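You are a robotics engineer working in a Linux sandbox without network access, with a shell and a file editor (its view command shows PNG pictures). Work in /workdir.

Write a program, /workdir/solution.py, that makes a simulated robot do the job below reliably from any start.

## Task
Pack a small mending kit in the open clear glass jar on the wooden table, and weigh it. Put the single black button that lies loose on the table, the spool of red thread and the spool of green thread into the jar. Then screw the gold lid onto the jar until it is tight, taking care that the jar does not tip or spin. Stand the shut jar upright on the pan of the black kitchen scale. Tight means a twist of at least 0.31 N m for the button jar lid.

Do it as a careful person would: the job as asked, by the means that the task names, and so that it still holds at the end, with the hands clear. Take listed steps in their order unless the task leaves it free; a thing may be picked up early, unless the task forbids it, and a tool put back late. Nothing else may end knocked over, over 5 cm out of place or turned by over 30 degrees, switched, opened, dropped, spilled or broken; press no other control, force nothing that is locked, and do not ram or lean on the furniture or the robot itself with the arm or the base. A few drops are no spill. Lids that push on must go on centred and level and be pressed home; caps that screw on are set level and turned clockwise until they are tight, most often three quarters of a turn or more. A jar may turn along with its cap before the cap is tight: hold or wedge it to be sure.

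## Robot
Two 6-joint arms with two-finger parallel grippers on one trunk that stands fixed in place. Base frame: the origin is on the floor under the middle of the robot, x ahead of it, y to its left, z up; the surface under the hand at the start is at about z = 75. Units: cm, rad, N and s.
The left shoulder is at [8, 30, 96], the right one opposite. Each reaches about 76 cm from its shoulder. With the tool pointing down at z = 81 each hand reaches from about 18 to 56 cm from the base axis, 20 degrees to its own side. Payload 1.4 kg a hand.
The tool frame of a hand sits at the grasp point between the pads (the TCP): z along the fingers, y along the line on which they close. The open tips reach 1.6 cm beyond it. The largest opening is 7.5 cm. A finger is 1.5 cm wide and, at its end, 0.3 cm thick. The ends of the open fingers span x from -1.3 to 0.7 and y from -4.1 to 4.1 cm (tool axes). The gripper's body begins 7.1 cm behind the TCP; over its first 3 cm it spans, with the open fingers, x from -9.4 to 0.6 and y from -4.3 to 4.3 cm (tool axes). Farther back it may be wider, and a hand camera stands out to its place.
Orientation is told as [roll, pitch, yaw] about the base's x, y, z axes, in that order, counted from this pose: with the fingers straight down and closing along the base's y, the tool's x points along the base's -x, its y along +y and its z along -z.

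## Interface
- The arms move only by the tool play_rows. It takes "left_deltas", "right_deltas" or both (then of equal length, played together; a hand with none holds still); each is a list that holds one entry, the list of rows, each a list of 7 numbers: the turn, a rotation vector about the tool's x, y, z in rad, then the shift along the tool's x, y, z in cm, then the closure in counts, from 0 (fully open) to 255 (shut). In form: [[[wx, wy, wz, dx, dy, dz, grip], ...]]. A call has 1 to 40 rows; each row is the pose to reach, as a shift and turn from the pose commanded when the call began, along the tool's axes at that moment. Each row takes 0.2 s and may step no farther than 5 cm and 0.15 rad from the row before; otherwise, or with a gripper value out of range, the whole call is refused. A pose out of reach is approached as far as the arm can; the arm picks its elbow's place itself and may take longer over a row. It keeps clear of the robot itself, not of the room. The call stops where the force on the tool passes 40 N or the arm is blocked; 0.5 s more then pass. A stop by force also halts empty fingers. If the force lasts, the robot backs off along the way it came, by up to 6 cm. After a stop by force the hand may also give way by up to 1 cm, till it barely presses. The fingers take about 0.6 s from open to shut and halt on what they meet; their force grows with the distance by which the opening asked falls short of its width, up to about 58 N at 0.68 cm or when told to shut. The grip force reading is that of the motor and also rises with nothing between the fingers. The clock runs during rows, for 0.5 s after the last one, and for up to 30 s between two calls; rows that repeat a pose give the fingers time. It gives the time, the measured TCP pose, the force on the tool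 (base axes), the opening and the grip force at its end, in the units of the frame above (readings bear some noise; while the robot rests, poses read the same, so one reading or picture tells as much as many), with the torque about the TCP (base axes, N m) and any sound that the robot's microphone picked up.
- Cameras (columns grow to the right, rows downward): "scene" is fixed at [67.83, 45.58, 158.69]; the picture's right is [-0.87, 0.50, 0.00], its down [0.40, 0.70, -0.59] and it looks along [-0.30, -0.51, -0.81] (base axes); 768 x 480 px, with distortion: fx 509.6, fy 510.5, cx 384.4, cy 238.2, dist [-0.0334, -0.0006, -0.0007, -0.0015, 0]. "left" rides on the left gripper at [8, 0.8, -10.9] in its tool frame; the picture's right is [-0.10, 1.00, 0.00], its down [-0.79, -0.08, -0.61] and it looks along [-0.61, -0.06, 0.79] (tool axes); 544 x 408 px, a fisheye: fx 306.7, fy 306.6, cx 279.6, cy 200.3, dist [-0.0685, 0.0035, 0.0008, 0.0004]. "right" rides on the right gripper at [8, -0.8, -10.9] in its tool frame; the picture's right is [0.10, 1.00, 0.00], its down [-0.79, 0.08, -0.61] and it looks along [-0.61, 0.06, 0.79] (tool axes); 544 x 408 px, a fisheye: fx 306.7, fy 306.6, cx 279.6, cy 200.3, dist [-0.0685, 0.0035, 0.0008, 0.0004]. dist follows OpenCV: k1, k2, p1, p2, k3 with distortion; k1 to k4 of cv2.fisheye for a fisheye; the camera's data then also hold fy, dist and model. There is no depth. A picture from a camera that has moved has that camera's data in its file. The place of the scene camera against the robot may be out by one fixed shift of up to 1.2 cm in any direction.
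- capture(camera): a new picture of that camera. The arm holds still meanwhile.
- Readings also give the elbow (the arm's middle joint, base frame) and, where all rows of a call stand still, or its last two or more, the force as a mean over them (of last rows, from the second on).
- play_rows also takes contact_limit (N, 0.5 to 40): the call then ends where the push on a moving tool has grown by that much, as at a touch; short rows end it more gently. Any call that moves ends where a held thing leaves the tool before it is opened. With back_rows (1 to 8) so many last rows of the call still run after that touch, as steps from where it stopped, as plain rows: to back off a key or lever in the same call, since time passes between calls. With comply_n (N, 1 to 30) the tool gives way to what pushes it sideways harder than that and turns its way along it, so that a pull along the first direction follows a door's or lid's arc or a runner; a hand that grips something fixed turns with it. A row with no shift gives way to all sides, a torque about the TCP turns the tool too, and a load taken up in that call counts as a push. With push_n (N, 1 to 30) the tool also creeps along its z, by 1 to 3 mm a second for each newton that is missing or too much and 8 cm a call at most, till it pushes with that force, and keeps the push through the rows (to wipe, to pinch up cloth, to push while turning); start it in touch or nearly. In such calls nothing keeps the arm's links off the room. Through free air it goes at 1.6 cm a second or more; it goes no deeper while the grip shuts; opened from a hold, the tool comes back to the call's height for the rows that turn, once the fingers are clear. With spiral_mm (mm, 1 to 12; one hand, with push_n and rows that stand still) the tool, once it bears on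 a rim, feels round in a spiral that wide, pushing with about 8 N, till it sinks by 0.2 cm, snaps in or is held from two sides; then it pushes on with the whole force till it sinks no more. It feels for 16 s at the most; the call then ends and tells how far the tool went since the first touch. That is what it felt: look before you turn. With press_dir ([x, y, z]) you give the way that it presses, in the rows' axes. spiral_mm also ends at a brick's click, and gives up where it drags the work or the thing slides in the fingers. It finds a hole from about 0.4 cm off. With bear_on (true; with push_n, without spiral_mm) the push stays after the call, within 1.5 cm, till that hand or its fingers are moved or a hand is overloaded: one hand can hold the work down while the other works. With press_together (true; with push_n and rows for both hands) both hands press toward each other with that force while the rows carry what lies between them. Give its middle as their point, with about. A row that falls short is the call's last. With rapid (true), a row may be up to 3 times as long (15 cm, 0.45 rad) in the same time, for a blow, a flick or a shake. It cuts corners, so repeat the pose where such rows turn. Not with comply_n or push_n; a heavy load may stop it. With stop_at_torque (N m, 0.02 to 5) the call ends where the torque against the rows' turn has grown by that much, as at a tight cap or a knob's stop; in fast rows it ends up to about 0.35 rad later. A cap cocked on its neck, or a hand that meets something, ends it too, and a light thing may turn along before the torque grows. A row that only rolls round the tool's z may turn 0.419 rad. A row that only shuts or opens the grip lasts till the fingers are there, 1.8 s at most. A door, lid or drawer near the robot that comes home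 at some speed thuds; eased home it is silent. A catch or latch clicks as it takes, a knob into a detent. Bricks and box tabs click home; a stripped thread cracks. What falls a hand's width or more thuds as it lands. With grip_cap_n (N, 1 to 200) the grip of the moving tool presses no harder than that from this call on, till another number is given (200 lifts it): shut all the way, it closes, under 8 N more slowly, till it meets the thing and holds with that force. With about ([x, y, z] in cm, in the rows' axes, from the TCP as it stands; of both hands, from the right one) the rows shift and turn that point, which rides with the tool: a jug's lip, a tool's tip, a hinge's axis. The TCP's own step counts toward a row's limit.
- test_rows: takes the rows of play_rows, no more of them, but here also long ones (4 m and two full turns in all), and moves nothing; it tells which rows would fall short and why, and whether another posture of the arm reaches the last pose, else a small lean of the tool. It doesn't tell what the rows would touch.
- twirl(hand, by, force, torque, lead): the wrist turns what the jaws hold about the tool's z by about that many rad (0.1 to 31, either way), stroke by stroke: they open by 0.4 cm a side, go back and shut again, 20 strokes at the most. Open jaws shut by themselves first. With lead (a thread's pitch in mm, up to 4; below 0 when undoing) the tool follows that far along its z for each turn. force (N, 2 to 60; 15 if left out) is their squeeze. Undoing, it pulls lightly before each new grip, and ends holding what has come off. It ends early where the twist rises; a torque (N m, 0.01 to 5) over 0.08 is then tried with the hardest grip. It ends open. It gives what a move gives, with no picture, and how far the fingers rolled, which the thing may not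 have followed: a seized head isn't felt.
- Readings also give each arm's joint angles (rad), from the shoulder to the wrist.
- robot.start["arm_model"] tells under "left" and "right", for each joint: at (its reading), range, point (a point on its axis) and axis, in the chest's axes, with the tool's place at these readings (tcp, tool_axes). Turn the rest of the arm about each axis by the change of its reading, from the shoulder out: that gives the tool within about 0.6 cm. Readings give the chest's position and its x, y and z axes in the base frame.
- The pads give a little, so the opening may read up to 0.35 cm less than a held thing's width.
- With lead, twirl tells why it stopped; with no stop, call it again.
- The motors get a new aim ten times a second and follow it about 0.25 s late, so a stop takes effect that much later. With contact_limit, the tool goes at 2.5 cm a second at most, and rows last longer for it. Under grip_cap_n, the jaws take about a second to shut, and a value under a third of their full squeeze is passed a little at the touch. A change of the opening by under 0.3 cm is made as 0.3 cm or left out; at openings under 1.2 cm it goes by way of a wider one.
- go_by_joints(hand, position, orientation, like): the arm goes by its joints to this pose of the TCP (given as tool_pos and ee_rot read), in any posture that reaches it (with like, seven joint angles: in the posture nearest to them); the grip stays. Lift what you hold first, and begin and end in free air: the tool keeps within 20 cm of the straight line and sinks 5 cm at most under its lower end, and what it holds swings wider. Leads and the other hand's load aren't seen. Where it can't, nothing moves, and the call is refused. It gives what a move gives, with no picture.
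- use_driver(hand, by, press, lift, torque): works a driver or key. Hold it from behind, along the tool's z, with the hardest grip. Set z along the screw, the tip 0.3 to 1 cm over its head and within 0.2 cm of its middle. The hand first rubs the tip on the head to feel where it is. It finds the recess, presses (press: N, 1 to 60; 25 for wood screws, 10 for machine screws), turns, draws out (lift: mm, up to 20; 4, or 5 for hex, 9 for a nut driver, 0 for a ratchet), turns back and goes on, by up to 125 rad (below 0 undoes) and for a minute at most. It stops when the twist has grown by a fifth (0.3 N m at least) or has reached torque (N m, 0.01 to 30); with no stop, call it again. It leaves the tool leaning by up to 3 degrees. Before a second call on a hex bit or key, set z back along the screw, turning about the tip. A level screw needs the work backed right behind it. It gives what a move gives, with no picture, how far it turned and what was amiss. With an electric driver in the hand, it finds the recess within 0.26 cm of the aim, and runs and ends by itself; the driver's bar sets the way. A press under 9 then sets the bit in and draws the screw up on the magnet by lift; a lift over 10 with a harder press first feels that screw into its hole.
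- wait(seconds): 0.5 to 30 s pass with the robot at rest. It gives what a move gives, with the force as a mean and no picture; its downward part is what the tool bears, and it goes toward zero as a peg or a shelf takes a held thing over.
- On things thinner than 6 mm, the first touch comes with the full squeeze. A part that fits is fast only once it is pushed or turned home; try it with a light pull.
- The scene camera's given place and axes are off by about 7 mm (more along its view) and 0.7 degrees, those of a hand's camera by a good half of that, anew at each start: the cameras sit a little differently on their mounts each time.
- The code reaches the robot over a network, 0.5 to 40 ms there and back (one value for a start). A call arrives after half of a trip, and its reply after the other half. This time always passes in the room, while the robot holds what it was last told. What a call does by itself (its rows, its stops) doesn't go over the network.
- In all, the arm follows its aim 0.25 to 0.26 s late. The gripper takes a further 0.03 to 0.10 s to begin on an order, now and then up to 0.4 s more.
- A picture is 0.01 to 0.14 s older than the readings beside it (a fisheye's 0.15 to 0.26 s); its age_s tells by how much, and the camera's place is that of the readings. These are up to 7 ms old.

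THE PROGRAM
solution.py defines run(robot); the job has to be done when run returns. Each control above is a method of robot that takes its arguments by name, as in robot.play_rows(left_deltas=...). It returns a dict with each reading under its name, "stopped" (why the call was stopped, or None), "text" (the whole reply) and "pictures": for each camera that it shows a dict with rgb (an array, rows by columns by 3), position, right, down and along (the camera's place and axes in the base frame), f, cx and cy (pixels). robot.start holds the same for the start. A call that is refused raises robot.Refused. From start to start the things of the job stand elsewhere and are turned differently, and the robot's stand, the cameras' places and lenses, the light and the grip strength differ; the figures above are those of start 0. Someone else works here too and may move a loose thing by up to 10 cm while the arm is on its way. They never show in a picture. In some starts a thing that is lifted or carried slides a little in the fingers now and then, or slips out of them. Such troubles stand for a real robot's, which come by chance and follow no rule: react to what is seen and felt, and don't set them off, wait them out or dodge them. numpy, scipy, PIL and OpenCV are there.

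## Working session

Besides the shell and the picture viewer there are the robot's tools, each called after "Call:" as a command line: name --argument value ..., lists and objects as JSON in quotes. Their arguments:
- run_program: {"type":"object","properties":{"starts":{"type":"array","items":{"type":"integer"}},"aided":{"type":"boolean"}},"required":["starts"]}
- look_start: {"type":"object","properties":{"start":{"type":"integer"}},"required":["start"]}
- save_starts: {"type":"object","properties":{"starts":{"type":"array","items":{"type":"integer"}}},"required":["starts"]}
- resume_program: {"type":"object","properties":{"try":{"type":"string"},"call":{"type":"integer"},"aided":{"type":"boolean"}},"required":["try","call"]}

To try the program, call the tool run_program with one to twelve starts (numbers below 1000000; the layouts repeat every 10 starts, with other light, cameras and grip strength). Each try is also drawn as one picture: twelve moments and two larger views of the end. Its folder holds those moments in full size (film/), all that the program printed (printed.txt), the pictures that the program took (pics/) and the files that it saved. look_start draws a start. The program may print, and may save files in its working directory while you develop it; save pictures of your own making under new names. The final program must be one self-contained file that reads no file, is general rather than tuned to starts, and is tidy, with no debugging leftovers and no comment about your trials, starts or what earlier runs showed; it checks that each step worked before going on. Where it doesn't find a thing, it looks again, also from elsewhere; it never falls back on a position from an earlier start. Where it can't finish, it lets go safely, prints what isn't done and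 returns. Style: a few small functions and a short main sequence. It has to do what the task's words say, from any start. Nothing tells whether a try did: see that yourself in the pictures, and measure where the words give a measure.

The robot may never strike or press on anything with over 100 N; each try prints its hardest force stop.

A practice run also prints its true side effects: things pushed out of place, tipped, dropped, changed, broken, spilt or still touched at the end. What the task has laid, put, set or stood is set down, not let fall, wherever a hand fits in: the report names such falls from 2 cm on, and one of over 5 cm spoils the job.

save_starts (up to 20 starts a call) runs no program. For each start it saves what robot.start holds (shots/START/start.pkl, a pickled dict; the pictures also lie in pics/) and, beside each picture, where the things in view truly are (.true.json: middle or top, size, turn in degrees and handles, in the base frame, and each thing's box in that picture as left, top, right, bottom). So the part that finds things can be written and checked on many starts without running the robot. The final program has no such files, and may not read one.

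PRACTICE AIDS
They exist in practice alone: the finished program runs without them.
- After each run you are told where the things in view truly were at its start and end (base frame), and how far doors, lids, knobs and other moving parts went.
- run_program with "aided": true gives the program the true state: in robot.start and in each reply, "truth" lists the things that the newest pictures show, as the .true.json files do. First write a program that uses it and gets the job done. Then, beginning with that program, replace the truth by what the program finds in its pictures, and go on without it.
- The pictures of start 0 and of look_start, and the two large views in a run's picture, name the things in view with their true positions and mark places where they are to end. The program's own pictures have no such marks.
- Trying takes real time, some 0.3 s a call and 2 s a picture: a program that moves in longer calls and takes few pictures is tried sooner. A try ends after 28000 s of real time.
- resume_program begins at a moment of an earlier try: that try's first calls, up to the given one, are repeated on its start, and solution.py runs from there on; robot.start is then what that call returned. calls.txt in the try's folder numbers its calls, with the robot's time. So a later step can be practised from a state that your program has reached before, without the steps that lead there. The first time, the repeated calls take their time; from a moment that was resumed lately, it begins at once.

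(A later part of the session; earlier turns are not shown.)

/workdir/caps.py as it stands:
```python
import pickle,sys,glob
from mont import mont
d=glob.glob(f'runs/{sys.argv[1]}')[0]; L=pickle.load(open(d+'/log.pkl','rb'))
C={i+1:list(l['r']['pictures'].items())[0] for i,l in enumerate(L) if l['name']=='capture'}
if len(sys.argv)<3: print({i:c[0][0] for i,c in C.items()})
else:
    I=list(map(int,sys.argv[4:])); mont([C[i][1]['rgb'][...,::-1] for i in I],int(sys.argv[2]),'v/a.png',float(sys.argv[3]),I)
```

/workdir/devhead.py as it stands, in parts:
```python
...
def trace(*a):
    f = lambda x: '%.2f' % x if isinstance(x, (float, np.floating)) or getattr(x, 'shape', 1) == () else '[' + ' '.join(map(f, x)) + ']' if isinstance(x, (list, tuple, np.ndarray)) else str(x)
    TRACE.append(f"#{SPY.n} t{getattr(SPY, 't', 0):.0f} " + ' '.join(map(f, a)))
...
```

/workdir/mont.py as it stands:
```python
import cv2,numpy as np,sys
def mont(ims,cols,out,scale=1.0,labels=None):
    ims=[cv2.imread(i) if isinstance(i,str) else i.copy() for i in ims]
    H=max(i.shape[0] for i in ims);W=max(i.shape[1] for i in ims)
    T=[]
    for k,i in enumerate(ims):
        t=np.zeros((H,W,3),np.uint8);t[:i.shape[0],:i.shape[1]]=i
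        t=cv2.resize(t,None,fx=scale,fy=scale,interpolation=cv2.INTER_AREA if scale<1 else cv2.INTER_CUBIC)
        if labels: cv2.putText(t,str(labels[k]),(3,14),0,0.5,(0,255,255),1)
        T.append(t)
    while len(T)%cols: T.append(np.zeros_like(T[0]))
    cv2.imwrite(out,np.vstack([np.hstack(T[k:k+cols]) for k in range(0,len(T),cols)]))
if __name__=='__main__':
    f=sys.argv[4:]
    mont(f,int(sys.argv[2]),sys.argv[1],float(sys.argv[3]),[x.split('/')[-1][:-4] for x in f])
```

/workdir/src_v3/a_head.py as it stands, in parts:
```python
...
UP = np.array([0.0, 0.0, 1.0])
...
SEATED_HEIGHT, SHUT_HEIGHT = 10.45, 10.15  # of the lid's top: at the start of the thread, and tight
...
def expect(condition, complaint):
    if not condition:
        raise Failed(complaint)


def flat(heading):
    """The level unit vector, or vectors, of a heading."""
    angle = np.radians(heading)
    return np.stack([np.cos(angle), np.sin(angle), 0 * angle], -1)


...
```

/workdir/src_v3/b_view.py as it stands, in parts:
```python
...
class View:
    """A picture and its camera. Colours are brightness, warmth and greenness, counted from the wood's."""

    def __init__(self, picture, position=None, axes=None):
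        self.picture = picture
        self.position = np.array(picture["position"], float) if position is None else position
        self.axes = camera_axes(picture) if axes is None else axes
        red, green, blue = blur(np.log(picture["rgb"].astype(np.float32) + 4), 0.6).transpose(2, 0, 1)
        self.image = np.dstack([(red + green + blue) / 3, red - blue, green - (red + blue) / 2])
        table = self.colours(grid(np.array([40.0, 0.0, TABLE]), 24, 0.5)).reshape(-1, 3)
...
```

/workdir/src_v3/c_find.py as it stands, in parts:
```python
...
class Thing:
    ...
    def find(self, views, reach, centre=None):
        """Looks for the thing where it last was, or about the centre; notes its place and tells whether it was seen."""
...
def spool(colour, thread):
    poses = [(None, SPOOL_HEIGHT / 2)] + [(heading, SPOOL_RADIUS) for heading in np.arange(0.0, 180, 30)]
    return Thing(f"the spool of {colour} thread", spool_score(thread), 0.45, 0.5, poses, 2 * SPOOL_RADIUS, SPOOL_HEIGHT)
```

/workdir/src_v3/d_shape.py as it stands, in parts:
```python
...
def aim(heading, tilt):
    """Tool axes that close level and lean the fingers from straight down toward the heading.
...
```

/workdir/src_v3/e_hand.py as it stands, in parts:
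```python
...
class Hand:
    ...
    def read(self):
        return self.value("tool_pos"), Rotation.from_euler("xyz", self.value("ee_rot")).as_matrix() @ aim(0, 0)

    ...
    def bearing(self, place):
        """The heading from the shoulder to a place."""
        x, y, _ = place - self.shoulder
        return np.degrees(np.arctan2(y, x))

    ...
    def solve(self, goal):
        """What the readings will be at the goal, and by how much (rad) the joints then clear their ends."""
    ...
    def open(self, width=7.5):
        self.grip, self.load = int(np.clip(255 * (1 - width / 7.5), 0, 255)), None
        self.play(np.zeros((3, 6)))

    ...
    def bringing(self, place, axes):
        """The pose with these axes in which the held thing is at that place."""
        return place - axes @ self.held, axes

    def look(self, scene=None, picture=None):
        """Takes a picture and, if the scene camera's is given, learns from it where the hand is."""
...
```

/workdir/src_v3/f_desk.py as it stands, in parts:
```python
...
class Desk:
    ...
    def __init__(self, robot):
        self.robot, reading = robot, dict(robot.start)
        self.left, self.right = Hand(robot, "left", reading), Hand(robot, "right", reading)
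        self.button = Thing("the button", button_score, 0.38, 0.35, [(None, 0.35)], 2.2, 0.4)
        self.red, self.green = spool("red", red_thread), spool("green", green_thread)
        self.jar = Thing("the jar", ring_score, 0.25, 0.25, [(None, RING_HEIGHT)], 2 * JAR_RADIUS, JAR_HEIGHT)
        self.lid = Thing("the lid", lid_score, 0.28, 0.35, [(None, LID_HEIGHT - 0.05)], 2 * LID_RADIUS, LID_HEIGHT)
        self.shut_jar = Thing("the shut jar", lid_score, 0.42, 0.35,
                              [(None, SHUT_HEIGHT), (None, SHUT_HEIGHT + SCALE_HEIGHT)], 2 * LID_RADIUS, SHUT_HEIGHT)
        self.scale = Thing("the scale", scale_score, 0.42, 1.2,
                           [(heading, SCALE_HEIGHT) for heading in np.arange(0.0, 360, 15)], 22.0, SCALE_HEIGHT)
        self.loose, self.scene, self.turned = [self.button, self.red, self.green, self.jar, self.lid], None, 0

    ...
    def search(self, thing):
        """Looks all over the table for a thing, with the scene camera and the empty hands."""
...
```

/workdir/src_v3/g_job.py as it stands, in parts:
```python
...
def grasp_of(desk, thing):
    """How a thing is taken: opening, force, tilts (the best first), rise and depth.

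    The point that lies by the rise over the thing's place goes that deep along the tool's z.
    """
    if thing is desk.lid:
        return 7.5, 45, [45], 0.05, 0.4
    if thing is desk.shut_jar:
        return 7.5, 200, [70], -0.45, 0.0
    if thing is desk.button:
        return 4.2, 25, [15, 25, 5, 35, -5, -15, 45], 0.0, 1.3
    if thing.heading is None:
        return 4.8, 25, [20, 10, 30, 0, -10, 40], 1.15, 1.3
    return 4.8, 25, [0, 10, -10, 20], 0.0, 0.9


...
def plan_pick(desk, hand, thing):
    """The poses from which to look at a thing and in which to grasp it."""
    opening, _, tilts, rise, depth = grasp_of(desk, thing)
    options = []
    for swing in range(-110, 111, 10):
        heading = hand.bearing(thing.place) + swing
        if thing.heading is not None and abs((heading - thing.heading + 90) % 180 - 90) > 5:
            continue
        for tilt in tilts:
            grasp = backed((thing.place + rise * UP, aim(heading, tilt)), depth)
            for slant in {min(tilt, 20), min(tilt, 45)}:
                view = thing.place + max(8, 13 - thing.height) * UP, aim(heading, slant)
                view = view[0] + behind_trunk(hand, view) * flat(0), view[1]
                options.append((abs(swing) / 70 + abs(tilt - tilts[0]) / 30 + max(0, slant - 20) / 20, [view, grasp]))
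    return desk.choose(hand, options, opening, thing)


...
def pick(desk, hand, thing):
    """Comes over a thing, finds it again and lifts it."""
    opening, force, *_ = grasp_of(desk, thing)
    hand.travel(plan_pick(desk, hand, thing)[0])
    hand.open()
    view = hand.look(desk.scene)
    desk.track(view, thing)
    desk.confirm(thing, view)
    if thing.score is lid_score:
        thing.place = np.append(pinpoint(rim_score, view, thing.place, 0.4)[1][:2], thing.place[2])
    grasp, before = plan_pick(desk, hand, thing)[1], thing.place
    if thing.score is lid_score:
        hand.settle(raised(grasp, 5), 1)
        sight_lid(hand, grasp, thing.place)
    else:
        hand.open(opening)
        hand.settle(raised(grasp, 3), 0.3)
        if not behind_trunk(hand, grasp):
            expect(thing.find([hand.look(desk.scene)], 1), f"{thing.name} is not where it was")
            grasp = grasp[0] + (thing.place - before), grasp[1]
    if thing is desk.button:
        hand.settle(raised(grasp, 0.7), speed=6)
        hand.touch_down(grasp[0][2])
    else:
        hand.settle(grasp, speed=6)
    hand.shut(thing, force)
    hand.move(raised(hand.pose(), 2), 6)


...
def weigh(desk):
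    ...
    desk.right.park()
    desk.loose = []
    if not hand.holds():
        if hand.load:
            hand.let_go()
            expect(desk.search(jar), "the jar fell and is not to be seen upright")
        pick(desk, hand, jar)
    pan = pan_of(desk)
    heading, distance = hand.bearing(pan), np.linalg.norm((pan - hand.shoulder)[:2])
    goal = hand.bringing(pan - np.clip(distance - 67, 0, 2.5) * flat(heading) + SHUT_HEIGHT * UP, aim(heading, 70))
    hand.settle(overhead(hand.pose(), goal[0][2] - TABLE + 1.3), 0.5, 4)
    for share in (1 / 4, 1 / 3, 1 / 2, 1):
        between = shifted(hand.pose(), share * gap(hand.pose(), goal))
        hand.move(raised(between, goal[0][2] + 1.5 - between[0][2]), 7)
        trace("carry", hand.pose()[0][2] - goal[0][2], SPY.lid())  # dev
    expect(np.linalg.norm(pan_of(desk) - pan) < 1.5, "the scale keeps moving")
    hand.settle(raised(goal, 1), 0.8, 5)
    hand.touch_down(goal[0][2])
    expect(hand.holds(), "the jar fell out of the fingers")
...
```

View /workdir/v/b.png

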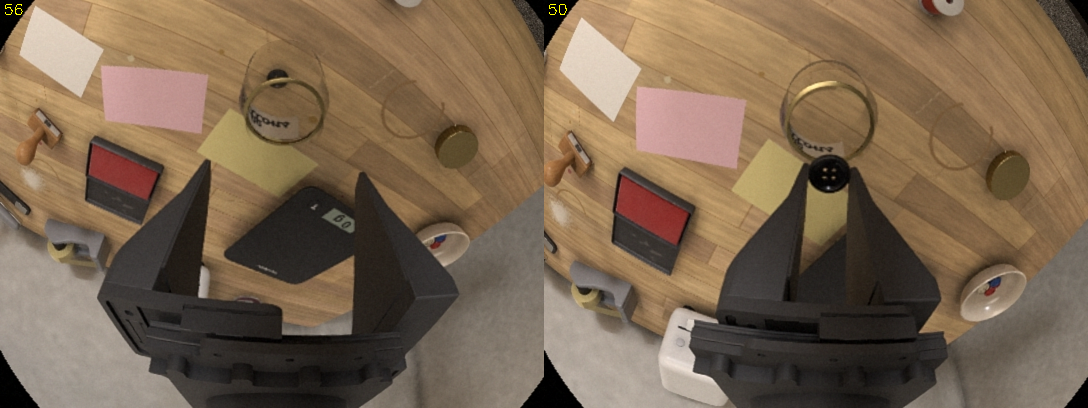

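View /workdir/v/a.png

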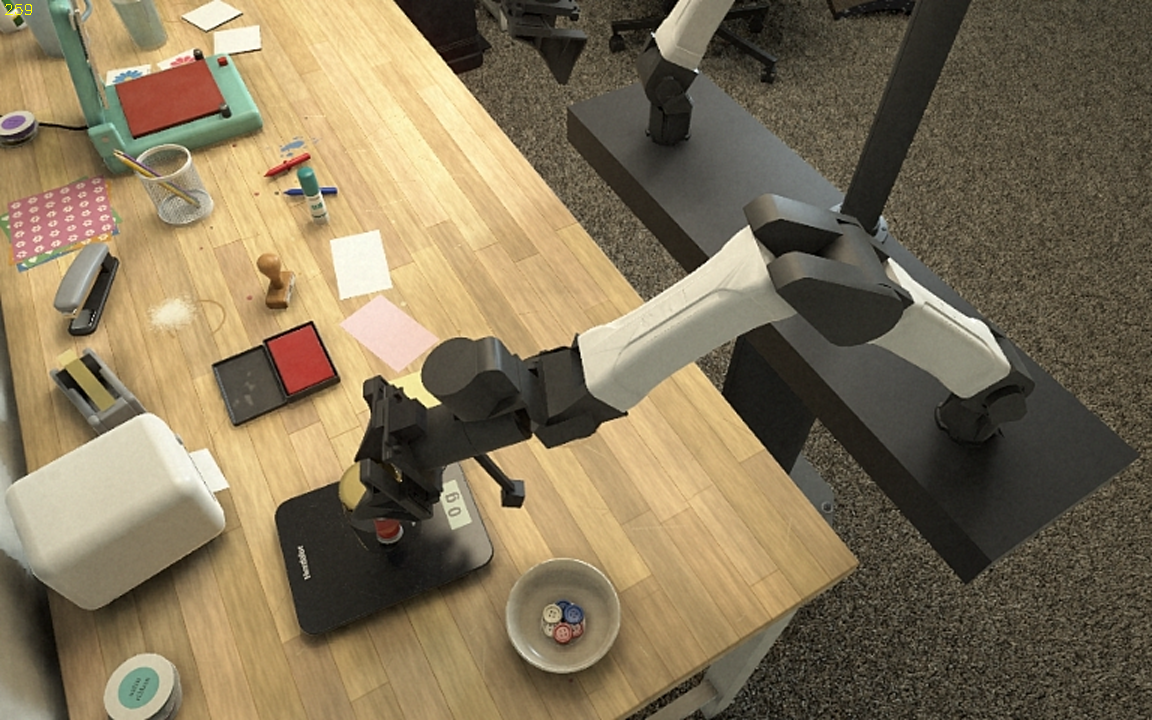

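```bash
cd /workdir && python3 - <<'E'
def sub(f,a,b,n=1):
    s=open(f).read(); assert s.count(a)>=1,(f,a); open(f,'w').write(s.replace(a,b,n))
g='src/g_job.py'; d='src/f_desk.py'
sub(d,'[(None, 0.35)], 2.2, 0.4)','[(None, 0.2)], 2.2, 0.4)')
sub(g,'[15, 25, 5, 35, -5, -15, 45], 0.0, 1.3','[15, 25, 5, 35, -5, -15, 45], 0.15, 1.3')
sub(g,'''            for slant in {''','''            if thing is desk.button:  # leaning fingers reach the table with their rear corners only
                grasp = grasp[0] + max(0, tilt - 15) / 45 * flat(heading), grasp[1]
            for slant in {''')
sub(g,'''            expect(thing.find([hand.look(desk.scene)], 1), f"{thing.name} is not where it was")
''','''            expect(thing.find([hand.look(desk.scene)], 1) or thing is desk.button, f"{thing.name} is not where it was")
''')
sub(g,'''    heading, distance = hand.bearing(pan), np.linalg.norm((pan - hand.shoulder)[:2])
    goal = hand.bringing(pan - np.clip(distance - 67, 0, 2.5) * flat(heading) + SHUT_HEIGHT * UP, aim(heading, 70))
''','''    heading = hand.bearing(pan)
    goal = hand.bringing(pan + SHUT_HEIGHT * UP, aim(heading, 70))
    beyond = np.linalg.norm((hand.solve(goal)[0][0] - hand.shoulder)[:2]) - 70
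    goal = goal[0] - np.clip(beyond, 0, 3) * flat(heading), goal[1]
''')
E
./mk.sh x0.py
```

```text
1098 solution.py
```

Call:
run_program --starts '[7,17,10,11,13,15,16,19]' --aided true

```text
start 7: the program ran to its end; ended at 390 s after 283 calls; force stops 0; side effects: none; picture: runs/023_start7/film.png
truly, at the start (base frame, cm): button middle [37.6, -11.6, 75.2], turned 77.0 degrees; button jar middle [37.8, -3.5, 79.9], turned -36.0 degrees; thread spool middle [47.6, -23.9, 77.1], turned 75.0 degrees; thread spool middle [40.9, -33.7, 77.1], turned 75.0 degrees; kitchen scale pan top [74.8, 4.8, 76.8], turned -96.0 degrees; button middle [58.7, 24.0, 76.6], turned 116.0 degrees; button middle [59.3, 25.1, 76.2], turned 5.0 degrees; button dish middle [60.0, 24.0, 77.1], turned -180.0 degrees; button middle [59.3, 22.9, 76.2], turned -69.0 degrees; button jar lid middle [46.0, 10.0, 75.7], turned -180.0 degrees; button middle [60.7, 25.1, 76.6], turned 79.0 degrees; button middle [60.7, 22.9, 76.6], turned 42.0 degrees; blank card middle [60.0, -38.0, 75.0], turned -102.0 degrees; button middle [61.3, 24.0, 76.2], turned -32.0 degrees; blank card middle [61.2, -23.5, 75.0], turned -71.0 degrees; glue stick middle [62.0, -50.0, 79.8], turned -180.0 degrees
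truly, at the end (base frame, cm): button middle [73.1, 5.9, 77.4], turned 176.0 degrees; button jar middle [72.6, 5.6, 81.7], turned -15.0 degrees; thread spool middle [72.3, 4.1, 79.6], turned 152.0 degrees; thread spool middle [72.8, 6.0, 83.8], turned 138.0 degrees; kitchen scale pan top [74.8, 4.8, 76.8], turned -96.0 degrees; blank card middle [60.0, -38.0, 75.0], turned -102.0 degrees; button middle [58.7, 24.0, 76.6], turned 116.0 degrees; button middle [59.3, 25.1, 76.2], turned 5.0 degrees; glue stick middle [62.0, -50.0, 79.8], turned -180.0 degrees; button dish middle [60.0, 24.0, 77.1], turned -180.0 degrees; button middle [59.3, 22.9, 76.2], turned -69.0 degrees; button middle [60.7, 25.1, 76.6], turned 79.0 degrees; button middle [60.7, 22.9, 76.6], turned 42.0 degrees; button middle [61.3, 24.0, 76.2], turned -32.0 degrees
truly, parts that move: kitchen scale tare button slides from 0 (shut) to 2 (open) mm: -0 at the start, -0 to -0 on the way, -0 at the end; label printer power button slides from 0 (shut) to 2 (open) mm: -0 at the start, -0 to -0 on the way, -0 at the end

start 17: the program ran to its end; ended at 364 s after 262 calls; force stops 0; side effects: none; picture: runs/023_start17/film.png
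truly, at the start (base frame, cm): button middle [37.6, -11.6, 75.2], turned 77.0 degrees; button jar middle [37.8, -3.5, 79.9], turned -36.0 degrees; thread spool middle [47.6, -23.9, 77.1], turned 75.0 degrees; thread spool middle [40.9, -33.7, 77.1], turned 75.0 degrees; kitchen scale pan top [74.8, 4.8, 76.8], turned -96.0 degrees; button middle [58.7, 24.0, 76.6], turned 116.0 degrees; button middle [59.3, 25.1, 76.2], turned 5.0 degrees; button dish middle [60.0, 24.0, 77.1], turned -180.0 degrees; button middle [59.3, 22.9, 76.2], turned -69.0 degrees; button jar lid middle [46.0, 10.0, 75.7], turned -180.0 degrees; button middle [60.7, 25.1, 76.6], turned 79.0 degrees; button middle [60.7, 25.1, 75.9], turned -106.0 degrees; button middle [60.7, 22.9, 76.6], turned 42.0 degrees; blank card middle [60.0, -38.0, 75.0], turned -102.0 degrees; button middle [61.3, 24.0, 76.2], turned -32.0 degrees; blank card middle [61.2, -23.5, 75.0], turned -71.0 degrees
truly, at the end (base frame, cm): button middle [71.2, 5.4, 77.4], turned -177.0 degrees; button jar middle [72.1, 5.6, 81.7], turned -14.0 degrees; thread spool middle [73.6, 5.2, 79.5], turned 137.0 degrees; thread spool middle [71.6, 5.7, 83.7], turned 143.0 degrees; kitchen scale pan top [74.8, 4.8, 76.8], turned -96.0 degrees; button middle [58.7, 24.0, 76.6], turned 116.0 degrees; button middle [59.3, 25.1, 76.2], turned 5.0 degrees; blank card middle [60.0, -38.0, 75.0], turned -102.0 degrees; button dish middle [60.0, 24.0, 77.1], turned -180.0 degrees; button middle [59.3, 22.9, 76.2], turned -69.0 degrees; button middle [60.7, 25.1, 76.6], turned 79.0 degrees; button middle [60.7, 25.1, 75.9], turned -106.0 degrees; button middle [60.7, 22.9, 76.6], turned 42.0 degrees
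truly, parts that move: kitchen scale tare button slides from 0 (shut) to 2 (open) mm: -0 at the start, -0 to -0 on the way, -0 at the end; label printer power button slides from 0 (shut) to 2 (open) mm: -0 at the start, -0 to -0 on the way, -0 at the end

start 10: the program ran to its end; ended at 381 s after 274 calls; force stops 0; side effects: none; picture: runs/023_start10/film.png
truly, at the start (base frame, cm): button middle [29.3, -6.5, 75.2], turned 44.0 degrees; button jar middle [43.1, 1.0, 79.9], turned -104.0 degrees; thread spool middle [47.7, -27.2, 77.1], turned 169.0 degrees; thread spool middle [38.0, -19.4, 77.1], turned -147.0 degrees; kitchen scale pan top [69.8, 4.8, 76.8], turned -96.0 degrees; button middle [53.7, 24.0, 76.6], turned 116.0 degrees; button middle [54.3, 25.1, 76.2], turned 5.0 degrees; button middle [53.7, 24.0, 75.9], turned 180.0 degrees; button dish middle [55.0, 24.0, 77.1], turned -180.0 degrees; button middle [54.3, 22.9, 76.2], turned -69.0 degrees; button middle [55.7, 25.1, 76.6], turned 79.0 degrees; button middle [55.7, 22.9, 76.6], turned 42.0 degrees; button middle [56.3, 24.0, 76.2], turned -32.0 degrees; blank card middle [55.0, -38.0, 75.0], turned -102.0 degrees; blank card middle [56.2, -23.5, 75.0], turned -71.0 degrees; button jar lid middle [41.0, 10.0, 75.7], turned -180.0 degrees
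truly, at the end (base frame, cm): button middle [71.5, 5.6, 77.4], turned -45.0 degrees; button jar middle [69.6, 4.6, 81.7], turned -86.0 degrees; thread spool middle [69.0, 4.2, 79.1], turned -122.0 degrees; thread spool middle [70.8, 4.1, 81.9], turned -114.0 degrees; kitchen scale pan top [69.8, 4.8, 76.8], turned -96.0 degrees; button middle [53.7, 24.0, 76.6], turned 116.0 degrees; blank card middle [55.0, -38.0, 75.0], turned -102.0 degrees; button middle [54.3, 25.1, 76.2], turned 5.0 degrees; button dish middle [55.0, 24.0, 77.1], turned -180.0 degrees; button middle [54.3, 22.9, 76.2], turned -69.0 degrees; glue stick middle [57.0, -50.0, 79.8], turned -180.0 degrees; button middle [55.7, 25.1, 76.6], turned 79.0 degrees; button middle [55.7, 22.9, 76.6], turned 42.0 degrees; button middle [56.3, 24.0, 76.2], turned -32.0 degrees; blank card middle [56.2, -23.5, 75.0], turned -71.0 degrees; plotter pen middle [56.7, -56.4, 75.8], turned -103.0 degrees
truly, parts that move: kitchen scale tare button slides from 0 (shut) to 2 (open) mm: -0 at the start, -0 to -0 on the way, -0 at the end; label printer power button slides from 0 (shut) to 2 (open) mm: -0 at the start, -0 to -0 on the way, -0 at the end

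start 11: the program ran to its end; ended at 356 s after 260 calls; force stops 0; side effects: none; picture: runs/023_start11/film.png
truly, at the start (base frame, cm): button middle [28.6, -16.9, 75.2], turned 157.0 degrees; button jar middle [40.7, 0.9, 79.9], turned 133.0 degrees; thread spool middle [47.1, -18.0, 77.1], turned 128.0 degrees; thread spool middle [29.6, -23.9, 77.1], turned 110.0 degrees; kitchen scale pan top [69.8, 14.8, 76.8], turned -96.0 degrees; button jar lid middle [41.0, 20.0, 75.7], turned -180.0 degrees; button middle [53.7, 34.0, 76.6], turned 116.0 degrees; button middle [53.7, 34.0, 75.9], turned 180.0 degrees; button middle [54.3, 32.9, 76.2], turned -69.0 degrees; button dish middle [55.0, 34.0, 77.1], turned -180.0 degrees; button middle [54.3, 35.1, 76.2], turned 5.0 degrees; button middle [55.7, 32.9, 76.6], turned 42.0 degrees; blank card middle [55.0, -28.0, 75.0], turned -102.0 degrees; button middle [55.7, 35.1, 76.6], turned 79.0 degrees; button middle [56.3, 34.0, 76.2], turned -32.0 degrees; glue stick middle [57.0, -40.0, 79.8], turned -180.0 degrees
truly, at the end (base frame, cm): button middle [68.2, 14.2, 77.4], turned 146.0 degrees; button jar middle [69.0, 14.1, 81.7], turned 160.0 degrees; thread spool middle [70.1, 14.3, 79.7], turned 176.0 degrees; thread spool middle [68.7, 14.2, 84.0], turned 164.0 degrees; kitchen scale pan top [69.8, 14.8, 76.8], turned -96.0 degrees; button middle [53.7, 34.0, 76.6], turned 116.0 degrees; glue stick middle [57.0, -40.0, 79.8], turned -180.0 degrees; button middle [54.3, 32.9, 76.2], turned -69.0 degrees; button dish middle [55.0, 34.0, 77.1], turned -180.0 degrees; button middle [55.7, 35.1, 76.6], turned 79.0 degrees; button middle [55.7, 32.9, 76.6], turned 42.0 degrees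; blank card middle [55.0, -28.0, 75.0], turned -102.0 degrees; button middle [56.3, 34.0, 76.2], turned -32.0 degrees; plotter pen middle [56.7, -46.4, 75.8], turned -103.0 degrees
truly, parts that move: kitchen scale tare button slides from 0 (shut) to 2 (open) mm: -0 at the start, -0 to -0 on the way, -0 at the end; label printer power button slides from 0 (shut) to 2 (open) mm: -0 at the start, -0 to -0 on the way, -0 at the end

start 13: the program ran to its end; ended at 378 s after 289 calls; force stops 0; side effects: none; picture: runs/023_start13/film.png
truly, at the start (base frame, cm): button middle [19.1, -1.9, 75.2], turned -65.0 degrees; button jar middle [37.2, 3.3, 79.9], turned -161.0 degrees; thread spool middle [35.5, -12.1, 77.1], turned -161.0 degrees; thread spool middle [35.0, -27.3, 77.1], turned -86.0 degrees; kitchen scale pan top [64.8, 14.8, 76.8], turned -96.0 degrees; button middle [48.7, 34.0, 76.6], turned 116.0 degrees; button middle [49.3, 32.9, 76.2], turned -69.0 degrees; button jar lid middle [36.0, 20.0, 75.7], turned -180.0 degrees; button middle [48.7, 34.0, 75.9], turned 180.0 degrees; button dish middle [50.0, 34.0, 77.1], turned -180.0 degrees; blank card middle [50.0, -28.0, 75.0], turned -102.0 degrees; button middle [49.3, 35.1, 76.2], turned 5.0 degrees; button middle [50.7, 32.9, 76.6], turned 42.0 degrees; button middle [50.7, 35.1, 76.6], turned 79.0 degrees; glue stick middle [52.0, -40.0, 79.8], turned -180.0 degrees; button middle [51.3, 34.0, 76.2], turned -32.0 degrees
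truly, at the end (base frame, cm): button middle [37.3, 1.3, 75.6], turned -53.0 degrees; button jar middle [38.0, 3.3, 79.9], turned -163.0 degrees; thread spool middle [38.4, 4.0, 77.4], turned 175.0 degrees; thread spool middle [36.9, 3.5, 79.9], turned -46.0 degrees; kitchen scale pan top [64.8, 14.8, 76.8], turned -96.0 degrees; button middle [48.7, 34.0, 76.6], turned 116.0 degrees; button middle [49.3, 35.1, 76.2], turned 5.0 degrees; button middle [49.3, 32.9, 76.2], turned -69.0 degrees; button dish middle [50.0, 34.0, 77.1], turned -180.0 degrees; glue stick middle [52.0, -40.0, 79.8], turned -180.0 degrees; button middle [50.7, 35.1, 76.6], turned 79.0 degrees; button middle [50.7, 32.9, 76.6], turned 42.0 degrees; button middle [51.3, 34.0, 76.2], turned -32.0 degrees; blank card middle [50.0, -28.0, 75.0], turned -102.0 degrees; plotter pen middle [51.7, -46.4, 75.8], turned -103.0 degrees; button jar lid middle [38.0, 3.3, 84.4], turned -126.0 degrees
truly, parts that move: kitchen scale tare button slides from 0 (shut) to 2 (open) mm: -0 at the start, -0 to -0 on the way, -0 at the end; label printer power button slides from 0 (shut) to 2 (open) mm: -0 at the start, -0 to -0 on the way, -0 at the end
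Stopped: the scale keeps moving. Not done: stand the jar on the scale.

start 15: the program ran to its end; ended at 393 s after 290 calls; force stops 0; side effects: none; picture: runs/023_start15/film.png
truly, at the start (base frame, cm): button middle [33.3, -20.7, 75.2], turned 94.0 degrees; button jar middle [35.5, -8.7, 79.9], turned 22.0 degrees; thread spool middle [49.5, -30.0, 77.1], turned -13.0 degrees; thread spool middle [31.6, -28.4, 77.1], turned -12.0 degrees; kitchen scale pan top [74.8, 4.8, 76.8], turned -96.0 degrees; button middle [58.7, 24.0, 76.6], turned 116.0 degrees; button middle [59.3, 25.1, 76.2], turned 5.0 degrees; button jar lid middle [46.0, 10.0, 75.7], turned -180.0 degrees; button dish middle [60.0, 24.0, 77.1], turned -180.0 degrees; button middle [59.3, 22.9, 76.2], turned -69.0 degrees; button middle [60.7, 25.1, 76.6], turned 79.0 degrees; blank card middle [60.0, -38.0, 75.0], turned -102.0 degrees; button middle [60.7, 25.1, 75.9], turned -106.0 degrees; button middle [60.7, 22.9, 76.6], turned 42.0 degrees; blank card middle [61.2, -23.5, 75.0], turned -71.0 degrees; button middle [61.3, 24.0, 76.2], turned -32.0 degrees
truly, at the end (base frame, cm): button middle [72.9, 6.1, 77.4], turned 135.0 degrees; button jar middle [72.9, 5.8, 81.7], turned 50.0 degrees; thread spool middle [73.7, 5.6, 79.7], turned 83.0 degrees; thread spool middle [72.3, 6.1, 84.0], turned 50.0 degrees; kitchen scale pan top [74.8, 4.8, 76.8], turned -96.0 degrees; button middle [58.7, 24.0, 76.6], turned 116.0 degrees; button middle [59.3, 25.1, 76.2], turned 5.0 degrees; button dish middle [60.0, 24.0, 77.1], turned -180.0 degrees; button middle [59.3, 22.9, 76.2], turned -69.0 degrees; blank card middle [60.0, -38.0, 75.0], turned -102.0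 degrees; button middle [60.7, 25.1, 76.6], turned 79.0 degrees
truly, parts that move: kitchen scale tare button slides from 0 (shut) to 2 (open) mm: -0 at the start, -0 to -0 on the way, -0 at the end; label printer power button slides from 0 (shut) to 2 (open) mm: -0 at the start, -0 to -0 on the way, -0 at the end

start 16: the program ran to its end; ended at 349 s after 253 calls; force stops 0; side effects: none; picture: runs/023_start16/film.png
truly, at the start (base frame, cm): button middle [31.7, -18.6, 75.2], turned -17.0 degrees; button jar middle [37.0, 4.4, 79.9], turned 114.0 degrees; thread spool middle [33.1, -7.2, 77.1], turned 119.0 degrees; thread spool middle [43.6, -24.5, 77.1], turned -92.0 degrees; kitchen scale pan top [69.8, 14.8, 76.8], turned -96.0 degrees; button jar lid middle [41.0, 20.0, 75.7], turned -180.0 degrees; button middle [53.7, 34.0, 76.6], turned 116.0 degrees; button middle [53.7, 34.0, 75.9], turned 180.0 degrees; button middle [54.3, 32.9, 76.2], turned -69.0 degrees; button dish middle [55.0, 34.0, 77.1], turned -180.0 degrees; button middle [54.3, 35.1, 76.2], turned 5.0 degrees; button middle [55.7, 32.9, 76.6], turned 42.0 degrees; blank card middle [55.0, -28.0, 75.0], turned -102.0 degrees; button middle [55.7, 35.1, 76.6], turned 79.0 degrees; button middle [56.3, 34.0, 76.2], turned -32.0 degrees; glue stick middle [57.0, -40.0, 79.8], turned -180.0 degrees
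truly, at the end (base frame, cm): button middle [68.7, 13.7, 77.4], turned -43.0 degrees; button jar middle [69.8, 14.6, 81.7], turned 136.0 degrees; thread spool middle [71.2, 14.9, 79.3], turned 159.0 degrees; thread spool middle [70.5, 15.2, 83.6], turned -31.0 degrees; kitchen scale pan top [69.8, 14.8, 76.8], turned -96.0 degrees; button middle [53.7, 34.0, 76.6], turned 116.0 degrees; button middle [54.3, 35.1, 76.2], turned 5.0 degrees; button middle [54.3, 32.9, 76.2], turned -69.0 degrees; button dish middle [55.0, 34.0, 77.1], turned -180.0 degrees; glue stick middle [57.0, -40.0, 79.8], turned -180.0 degrees; button middle [55.7, 35.1, 76.6], turned 79.0 degrees; button middle [55.7, 32.9, 76.6], turned 42.0 degrees; button middle [56.3, 34.0, 76.2], turned -32.0 degrees; blank card middle [55.0, -28.0, 75.0], turned -102.0 degrees; plotter pen middle [56.7, -46.4, 75.8], turned -103.0 degrees
truly, parts that move: kitchen scale tare button slides from 0 (shut) to 2 (open) mm: -0 at the start, -0 to -0 on the way, -0 at the end; label printer power button slides from 0 (shut) to 2 (open) mm: -0 at the start, -0 to -0 on the way, -0 at the end

start 19: the program ran to its end; ended at 437 s after 330 calls; force stops 0; side effects: none; picture: runs/023_start19/film.png
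truly, at the start (base frame, cm): button middle [28.3, 1.9, 75.2], turned -17.0 degrees; button jar middle [47.1, -2.9, 79.9], turned 115.0 degrees; thread spool middle [35.5, -20.1, 77.1], turned 89.0 degrees; thread spool middle [23.1, -26.9, 77.1], turned 86.0 degrees; kitchen scale pan top [69.8, 9.8, 76.8], turned -96.0 degrees; button middle [53.7, 29.0, 76.6], turned 116.0 degrees; button middle [53.7, 29.0, 75.9], turned 180.0 degrees; button middle [54.3, 30.1, 76.2], turned 5.0 degrees; button middle [54.3, 27.9, 76.2], turned -69.0 degrees; button dish middle [55.0, 29.0, 77.1], turned -180.0 degrees; button jar lid middle [41.0, 15.0, 75.7], turned -180.0 degrees; button middle [55.7, 30.1, 76.6], turned 79.0 degrees; button middle [55.7, 27.9, 76.6], turned 42.0 degrees; blank card middle [55.0, -33.0, 75.0], turned -102.0 degrees; button middle [56.3, 29.0, 76.2], turned -32.0 degrees; blank card middle [56.2, -18.5, 75.0], turned -71.0 degrees
truly, at the end (base frame, cm): button middle [46.9, -3.4, 75.6], turned -48.0 degrees; button jar middle [47.4, -2.6, 79.9], turned 116.0 degrees; thread spool middle [46.6, -1.4, 77.7], turned 103.0 degrees; thread spool middle [47.6, -3.0, 82.0], turned 75.0 degrees; kitchen scale pan top [69.8, 9.8, 76.8], turned -96.0 degrees; button middle [53.7, 29.0, 76.6], turned 116.0 degrees; button middle [54.3, 30.1, 76.2], turned 5.0 degrees; button dish middle [55.0, 29.0, 77.1], turned -180.0 degrees; button middle [54.3, 27.9, 76.2], turned -69.0 degrees; button middle [55.7, 30.1, 76.6], turned 79.0 degrees; blank card middle [55.0, -33.0, 75.0], turned -102.0 degrees; glue stick middle [57.0, -45.0, 79.8], turned -180.0 degrees; button middle [55.7, 27.9, 76.6], turned 42.0 degrees; button middle [56.3, 29.0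, 76.2], turned -32.0 degrees; button jar lid middle [47.4, -2.6, 84.4], turned -135.0 degrees; plotter pen middle [56.7, -51.4, 75.8], turned -103.0 degrees
truly, parts that move: kitchen scale tare button slides from 0 (shut) to 2 (open) mm: -0 at the start, -0 to -0 on the way, -0 at the end; label printer power button slides from 0 (shut) to 2 (open) mm: -0 at the start, -0 to -0 on the way, -0 at the end
Stopped: the scale keeps moving. Not done: stand the jar on the scale.
```

```bash
cd /workdir; cat > tr.py <<'E'
# tr.py GLOB: what was unusual in each trace
import sys,glob,re
for d in sorted(glob.glob('runs/'+sys.argv[1])):
    T=open(d+'/trace.txt').read().split('\n'); out=[];tw=[];lids=[]
    for l in T:
        w=l.split()
        if len(w)<3: continue
        k=w[2]; vec=lambda: list(map(float,re.search(r'\[(.*?)\]',l).group(1).split()))
        if k=='twist': tw.append(w); continue
        if k=='fix' and (max(map(abs,vec()[:3]))<1.0 or int(w[0][1:])<25): continue
        if k=='find':
            m=re.search(r' (-?\d\.\d\d) \[.*\] (\S+) (\S+)$',l)
            if m.group(3) in('1.50','11'): continue
            if float(m.group(1))>0.5 and m.group(3) not in ('12','42'): continue
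        if k in('choose','mount','ring','held','STEP','greenness','carry'): continue
        if k=='shut' and float(w[4])>1.9: continue
        if k=='touch' and abs(float(w[4]))<0.6: continue
        if k=='mouth' and float(w[3])>0.5 and max(map(abs,vec()[:2]))<0.3: continue
        if k=='sight' and float(w[3])>0.5 and max(map(abs,vec()))<0.7: continue
        if k=='inside' and float(w[-1]): continue
        if k=='lid': lids.append('%.1f'%vec()[2]); continue
        if k=='!' and 'thud' in l: l=w[0]+' thud'
        out.append(re.sub(r' t\d+ ',' ',l).replace('the ','').replace('spool of ','').replace(' thread','')[:90])
    print('==',d[5:],open(d+'/printed.txt').read().strip()[-300:],'lid',' '.join(lids[:12]),'twist',' '.join(tw[-1][3:7]) if tw else '')
    print('  ',' | '.join(out[:int(sys.argv[2]) if len(sys.argv)>2 else 14]))
E
python3 tr.py '023*'; grep "scale" runs/023_start19/trace.txt | head; python3 caps.py 023_start19 | tr ',' '\n' | grep "'s'" | tr '\n' ' '
```

```text
== 023_start10  lid 2.7 1.9 -0.1 -0.2 -0.3 -0.4 -0.4 -0.5 twist 268 -0.03 0.50 -0.49
   #44 ! stopped in row 7 (right hand): held thing left tool; commanded pose is now measured  | #44 FAILED right hand stopped (stopped in row 7 (right hand): held thing left tool; comman | #66 find button 0.54 [42.09 2.34 75.20] None 42 | #84 find jar 0.33 [40.44 1.03 83.20] None 2.50 | #84 FAILED jar keeps moving
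== 023_start11  lid 2.4 2.3 -0.0 -0.1 -0.1 -0.2 -0.3 -0.3 twist 268 -0.02 0.53 -0.46
   #52 thud | #76 mouth 0.73 [0.23 0.30 -0.54] | #103 find jar 0.49 [40.93 -0.43 83.20] None 2.50 | #168 sight 0.83 [-0.07 0.74 -0.67]
== 023_start13 Stopped: the scale keeps moving. Not done: stand the jar on the scale. lid 2.7 2.2 0.2 0.1 0.0 -0.1 -0.2 -0.2 twist 272 -0.02 0.57 -0.57
   #238 find scale 0.49 [62.16 15.38 76.80] 177.78 2.40 | #238 FAILED scale keeps moving | #239 find scale 0.49 [62.16 15.33 76.80] 174.44 2.40 | #244 FAILED scale keeps moving | #250 FAILED scale keeps moving | #251 find scale 0.48 [62.24 15.60 76.80] 176.11 2.40 | #256 FAILED scale keeps moving | #262 find scale 0.50 [62.29 15.38 76.80] 173.89 2.40 | #262 FAILED scale keeps moving | #263 find scale 0.49 [62.33 15.56 76.80] 176.11 2.40 | #268 FAILED scale keeps moving | #274 FAILED scale keeps moving
== 023_start15  lid 2.6 2.1 -0.3 -0.3 -0.4 -0.5 -0.5 -0.5 twist 276 -0.02 0.48 -0.52
   #57 thud | #61 inside button 0.00 | #82 find button 0.64 [36.60 -7.56 75.20] None 42 | #284 touch left 0.63 6 [-6.00 1.80 0.80]
== 023_start16  lid 2.6 2.1 -0.1 -0.1 -0.2 -0.3 -0.3 -0.4 twist 268 0.00 0.54 -0.51
   #52 thud
== 023_start17  lid 2.5 2.2 -0.3 -0.3 -0.4 -0.5 -0.5 -0.6 twist 272 0.00 0.61 -0.53
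   #55 thud | #262 find shut jar 0.48 [71.20 2.40 85.15] None 3
== 023_start19 Stopped: the scale keeps moving. Not done: stand the jar on the scale. lid 3.5 2.0 0.0 -0.0 -0.1 -0.2 -0.2 -0.3 twist 268 0.00 0.58 -0.57
   #46 mouth 0.85 [-0.28 -0.30 0.60] | #50 thud | #72 find jar 0.49 [45.65 -5.11 83.20] None 2.50 | #75 mouth 0.67 [-0.31 -0.22 0.61] | #95 ! ached as far as arm can: row 3 (row 3: arm would meet robot's body; short by 0.6 cm  | #96 ! ached as far as arm can: row 1 (row 1: arm would meet robot's body; short by 0.6 cm  | #97 ! ached as far as arm can: row 1 (row 1: arm would meet robot's body; short by 0.6 cm  | #98 ! ached as far as arm can: row 1 (row 1: arm would meet robot's body; short by 0.6 cm  | #99 ! ached as far as arm can: row 1 (row 1: arm would meet robot's body; short by 0.6 cm  | #99 FAILED right hand fell short of its goal | #101 ! roached as far as arm can: row 1 (row 1: arm would meet robot's body; short by 0.7  | #105 find green 0.35 [20.74 -29.74 77.15] None 2.50 | #105 find green 0.35 [20.74 -29.74 77.15] None 12 | #126 find green 0.67 [20.80 -30.00 77.15] None 42
== 023_start7  lid 3.2 2.0 0.1 0.0 -0.0 -0.1 -0.1 -0.2 twist 268 -0.01 0.53 -0.46
   #57 inside button 0.00 | #78 find button 0.67 [37.23 -2.70 75.20] None 42
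#268 t366 STEP stand the jar on the scale
#273 t376 find the scale 0.69 [66.82 8.18 76.80] -5.56 25
#281 t390 find the scale 0.49 [67.09 8.00 76.80] 174.44 2.40
#281 t390 FAILED the scale keeps moving
#282 t390 find the scale 0.51 [67.13 8.27 76.80] 176.11 2.40
#287 t395 find the scale 0.60 [66.87 8.31 76.80] -6.67 2.40
#287 t395 FAILED the scale keeps moving
#288 t395 find the scale 0.60 [66.96 8.27 76.80] -7.22 2.40
#293 t399 find the scale 0.52 [67.13 8.18 76.80] 176.67 2.40
#293 t399 FAILED the scale keeps moving
{5: 's'  126: 's'  273: 's'  281: 's'  282: 's'  287: 's'  288: 's'  293: 's'  294: 's'  299: 's'  300: 's'  305: 's'  306: 's'  311: 's'  312: 's'  317: 's'} 
```

```bash
cd /workdir && grep -v " fix " runs/023_start19/trace.txt | sed -n '/put the spool of green/,/shut right/p' | grep -v "1.50$\| 11$" | cut -c1-150 | head -24; sed -n '/#66/,/#92/p' runs/023_start10/trace.txt | grep "jar\|FAIL"; grep -h " ring " runs/023_start1[357]/trace.txt;  grep -B1 -h " ring " runs/023_start1[357]/trace.txt | grep fix | tail -8; python3 caps.py 023_start19 2 1.0 105 72; cp v/a.png v/b.png; python3 caps.py 023_start10 | cut -c1-300
```

```text
#85 t124 STEP put the spool of green thread into the jar
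#87 t124 choose 0.67 [0.01 0.00]
#92 t131 find the spool of green thread 0.72 [20.85 -29.81 77.15] None 2.50
#93 t131 choose 0.33 [0.79 10.00]
#95 t136 ! ached as far as the arm can: row 3 (row 3: the arm would meet the robot's body; short by 0.6 cm and 0.017 rad)
#96 t136 ! ached as far as the arm can: row 1 (row 1: the arm would meet the robot's body; short by 0.6 cm and 0.035 rad)
#97 t137 ! ached as far as the arm can: row 1 (row 1: the arm would meet the robot's body; short by 0.6 cm and 0.035 rad)
#98 t138 ! ached as far as the arm can: row 1 (row 1: the arm would meet the robot's body; short by 0.6 cm and 0.035 rad)
#99 t139 ! ached as far as the arm can: row 1 (row 1: the arm would meet the robot's body; short by 0.6 cm and 0.035 rad)
#99 t139 FAILED the right hand fell short of its goal
#100 t139 choose 0.33 [0.79 10.00]
#101 t140 ! roached as far as the arm can: row 1 (row 1: the arm would meet the robot's body; short by 0.7 cm and 0.0 rad)
#105 t144 find the spool of green thread 0.35 [20.74 -29.74 77.15] None 2.50
#105 t144 find the spool of green thread 0.35 [20.74 -29.74 77.15] None 12
#126 t172 find the spool of green thread 0.67 [20.80 -30.00 77.15] None 42
#128 t172 choose 0.67 [0.08 0.00]
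#132 t189 shut right 2.67 22.20
#66 t104 STEP put the spool of red thread into the jar
#72 t113 find the jar 0.00 [44.44 2.06 83.20] None 1.50
#72 t113 find the jar 0.06 [51.79 -8.50 83.20] None 11
#84 t129 find the jar 0.33 [40.44 1.03 83.20] None 2.50
#84 t129 FAILED the jar keeps moving
#87 t131 find the jar 0.62 [40.30 1.07 83.20] None 2.50
#100 t145 STEP put the spool of green thread into the jar
#106 t151 find the jar 0.54 [40.25 1.18 83.20] None 1.50
#117 t166 find the jar 0.62 [40.23 1.06 83.20] None 2.50
#127 t177 STEP set the lid on the jar
#135 t189 find the jar 0.33 [40.27 1.08 83.20] None 1.50
#150 t212 find the jar 0.67 [40.27 1.14 83.20] None 2.50
#168 t235 lid 0.51 [-0.86 0.31 2.69] 12 TRUE [0.0, 0.7, 7.7] tilt 12 jar 0
#171 t239 lid 0.64 [-0.89 -0.00 1.89] 12 TRUE [-0.4, 0.6, 6.9] tilt 11 jar 0
#177 t247 lid 0.51 [0.22 0.05 -0.13] 0 TRUE [0.0, -0.2, 4.8] tilt 2 jar 2
#195 t269 lid 0.59 [0.12 0.05 -0.25] 0 TRUE [0.0, -0.1, 4.7] tilt 1 jar 1
#208 t286 lid 0.60 [0.12 0.06 -0.32] 0 TRUE [0.1, -0.1, 4.6] tilt 1 jar 1
#220 t301 lid 0.59 [0.09 0.05 -0.37] 0 TRUE [0.1, -0.1, 4.7] tilt 1 jar 1
#233 t318 lid 0.59 [0.11 0.04 -0.42] 0 TRUE [0.0, 0.0, 4.6] tilt 1 jar 1
#246 t334 lid 0.60 [0.09 0.05 -0.48] 0 TRUE [0.1, -0.1, 4.5] tilt 1 jar 1
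#249 t339 STEP stand the jar on the scale
#258 t356 carry 2.79 TRUE [0.0, 0.1, 4.5] tilt 2 jar 2
#259 t359 carry 1.67 TRUE [0.0, 0.1, 4.5] tilt 1 jar 1
#260 t361 carry 1.87 TRUE [0.1, 0.1, 4.5] tilt 1 jar 1
#261 t364 carry 1.80 TRUE [0.1, 0.0, 4.5] tilt 1 jar 1
#274 t381 find the shut jar 0.90 [69.37 4.79 85.15] None 3
#120 t170 ring 0.89 [36.01 4.07 83.28]
#125 t175 ring 0.88 [36.11 3.93 83.29]
#127 t177 ring 0.87 [36.12 3.97 83.27]
#146 t203 ring 0.75 [36.06 4.12 83.15]
#146 t199 ring 0.69 [36.51 -8.21 83.45]
#152 t204 ring 0.76 [36.44 -8.08 83.34]
#158 t210 ring 0.77 [36.42 -8.17 83.46]
#178 t239 ring 0.70 [36.25 -8.14 83.49]
#123 t174 ring 0.61 [37.29 -5.10 83.22]
#126 t177 ring 0.67 [37.25 -5.16 83.26]
#130 t181 ring 0.72 [37.26 -5.26 83.45]
#153 t212 ring 0.73 [37.21 -5.15 83.40]
#146 t199 fix right [-0.09 -0.01 0.02 0.03 0.02 -0.14] 0.42
#152 t204 fix right [0.02 -0.19 -0.00 -0.11 0.05 -0.27] 0.13
#158 t210 fix right [-0.00 0.04 -0.04 -0.04 -0.08 -0.06] 0.17
#178 t239 fix right [-0.05 -0.06 -0.08 -0.05 0.07 0.04] 0.18
#123 t174 fix right [-0.05 0.08 -0.04 -0.09 -0.00 -0.03] 0.34
#126 t177 fix right [0.14 -0.23 -0.01 -0.04 -0.10 -0.25] 0.14
#130 t181 fix right [-0.02 0.02 -0.05 -0.02 0.10 -0.14] 0.16
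#153 t212 fix right [-0.03 -0.01 0.03 -0.11 0.16 -0.07] 0.15
{5: 's', 9: 'l', 13: 'l', 19: 'r', 23: 'r', 29: 'r', 33: 'r', 49: 'r', 53: 'r', 59: 'l', 63: 'l', 66: 's', 72: 'r', 77: 'r', 84: 'r', 87: 'r', 91: 'r', 100: 'r', 106: 'r', 110: 'r', 117: 'r', 120: 'r', 127: 'r', 135: 'l', 139: 'l', 150: 'r', 153: 'r', 157: 'r', 160: 'r', 164: 'r', 168: 'r', 171: 'r'
```

View /workdir/v/b.png

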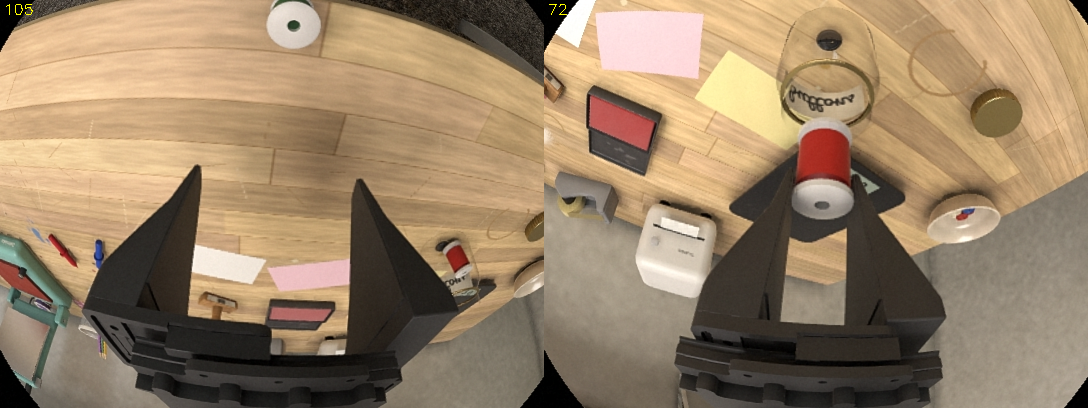

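```bash
cd /workdir && python3 - <<'E'
import glob,re,numpy as np
for d in sorted(glob.glob('runs/02[23]*')):
    T=open(d+'/trace.txt').read().split('\n')
    v=lambda l:list(map(float,re.search(r'\[(.*?)\]',l).group(1).split()))
    R=[v(l) for l in T if ' ring ' in l]; Ls=[v(l) for l in T if re.match(r'#\d+ t\d+ lid ',l)]
    if len(Ls)>2: print(d[5:],'ring',[round(r[2]-83.2,2) for r in R],'seated rel',Ls[2],'abs %.2f'%(Ls[2][2]+R[-1][2]-83.2))
E
python3 caps.py 023_start10 2 1.0 84 87 49 53
```

```text
022_start0 ring [-0.06, -0.03, 0.05, -0.26] seated rel [0.22, -0.01, 0.11] abs -0.15
022_start2 ring [0.24, 0.08, 0.08, -0.01] seated rel [0.11, 0.03, 0.08] abs 0.07
022_start4 ring [0.27, 0.21, -0.06, -0.19] seated rel [0.16, 0.03, 0.05] abs -0.14
022_start5 ring [0.0, 0.0, -0.24, -0.22] seated rel [0.12, 0.02, 0.0] abs -0.22
022_start8 ring [0.2, 0.05, 0.11, -0.01] seated rel [0.1, -0.03, 0.01] abs 0.00
023_start10 ring [0.07, 0.09, -0.18, 0.08] seated rel [0.22, 0.05, -0.13] abs -0.05
023_start11 ring [-0.24, -0.32, -0.14, -0.35] seated rel [0.16, -0.01, -0.03] abs -0.38
023_start13 ring [0.08, 0.09, 0.07, -0.05] seated rel [0.36, -0.08, 0.18] abs 0.13
023_start15 ring [0.25, 0.14, 0.26, 0.29] seated rel [-0.03, 0.07, -0.3] abs -0.01
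023_start16 ring [0.05, 0.08, 0.05, 0.0] seated rel [0.03, -0.0, -0.09] abs -0.09
023_start17 ring [0.02, 0.06, 0.25, 0.2] seated rel [-0.04, 0.08, -0.29] abs -0.09
023_start19 ring [0.49, 0.55, 0.43, 0.34] seated rel [-0.01, 0.02, 0.01] abs 0.35
023_start7 ring [0.31, 0.52, 0.37, 0.14] seated rel [0.21, 0.0, 0.08] abs 0.22
```

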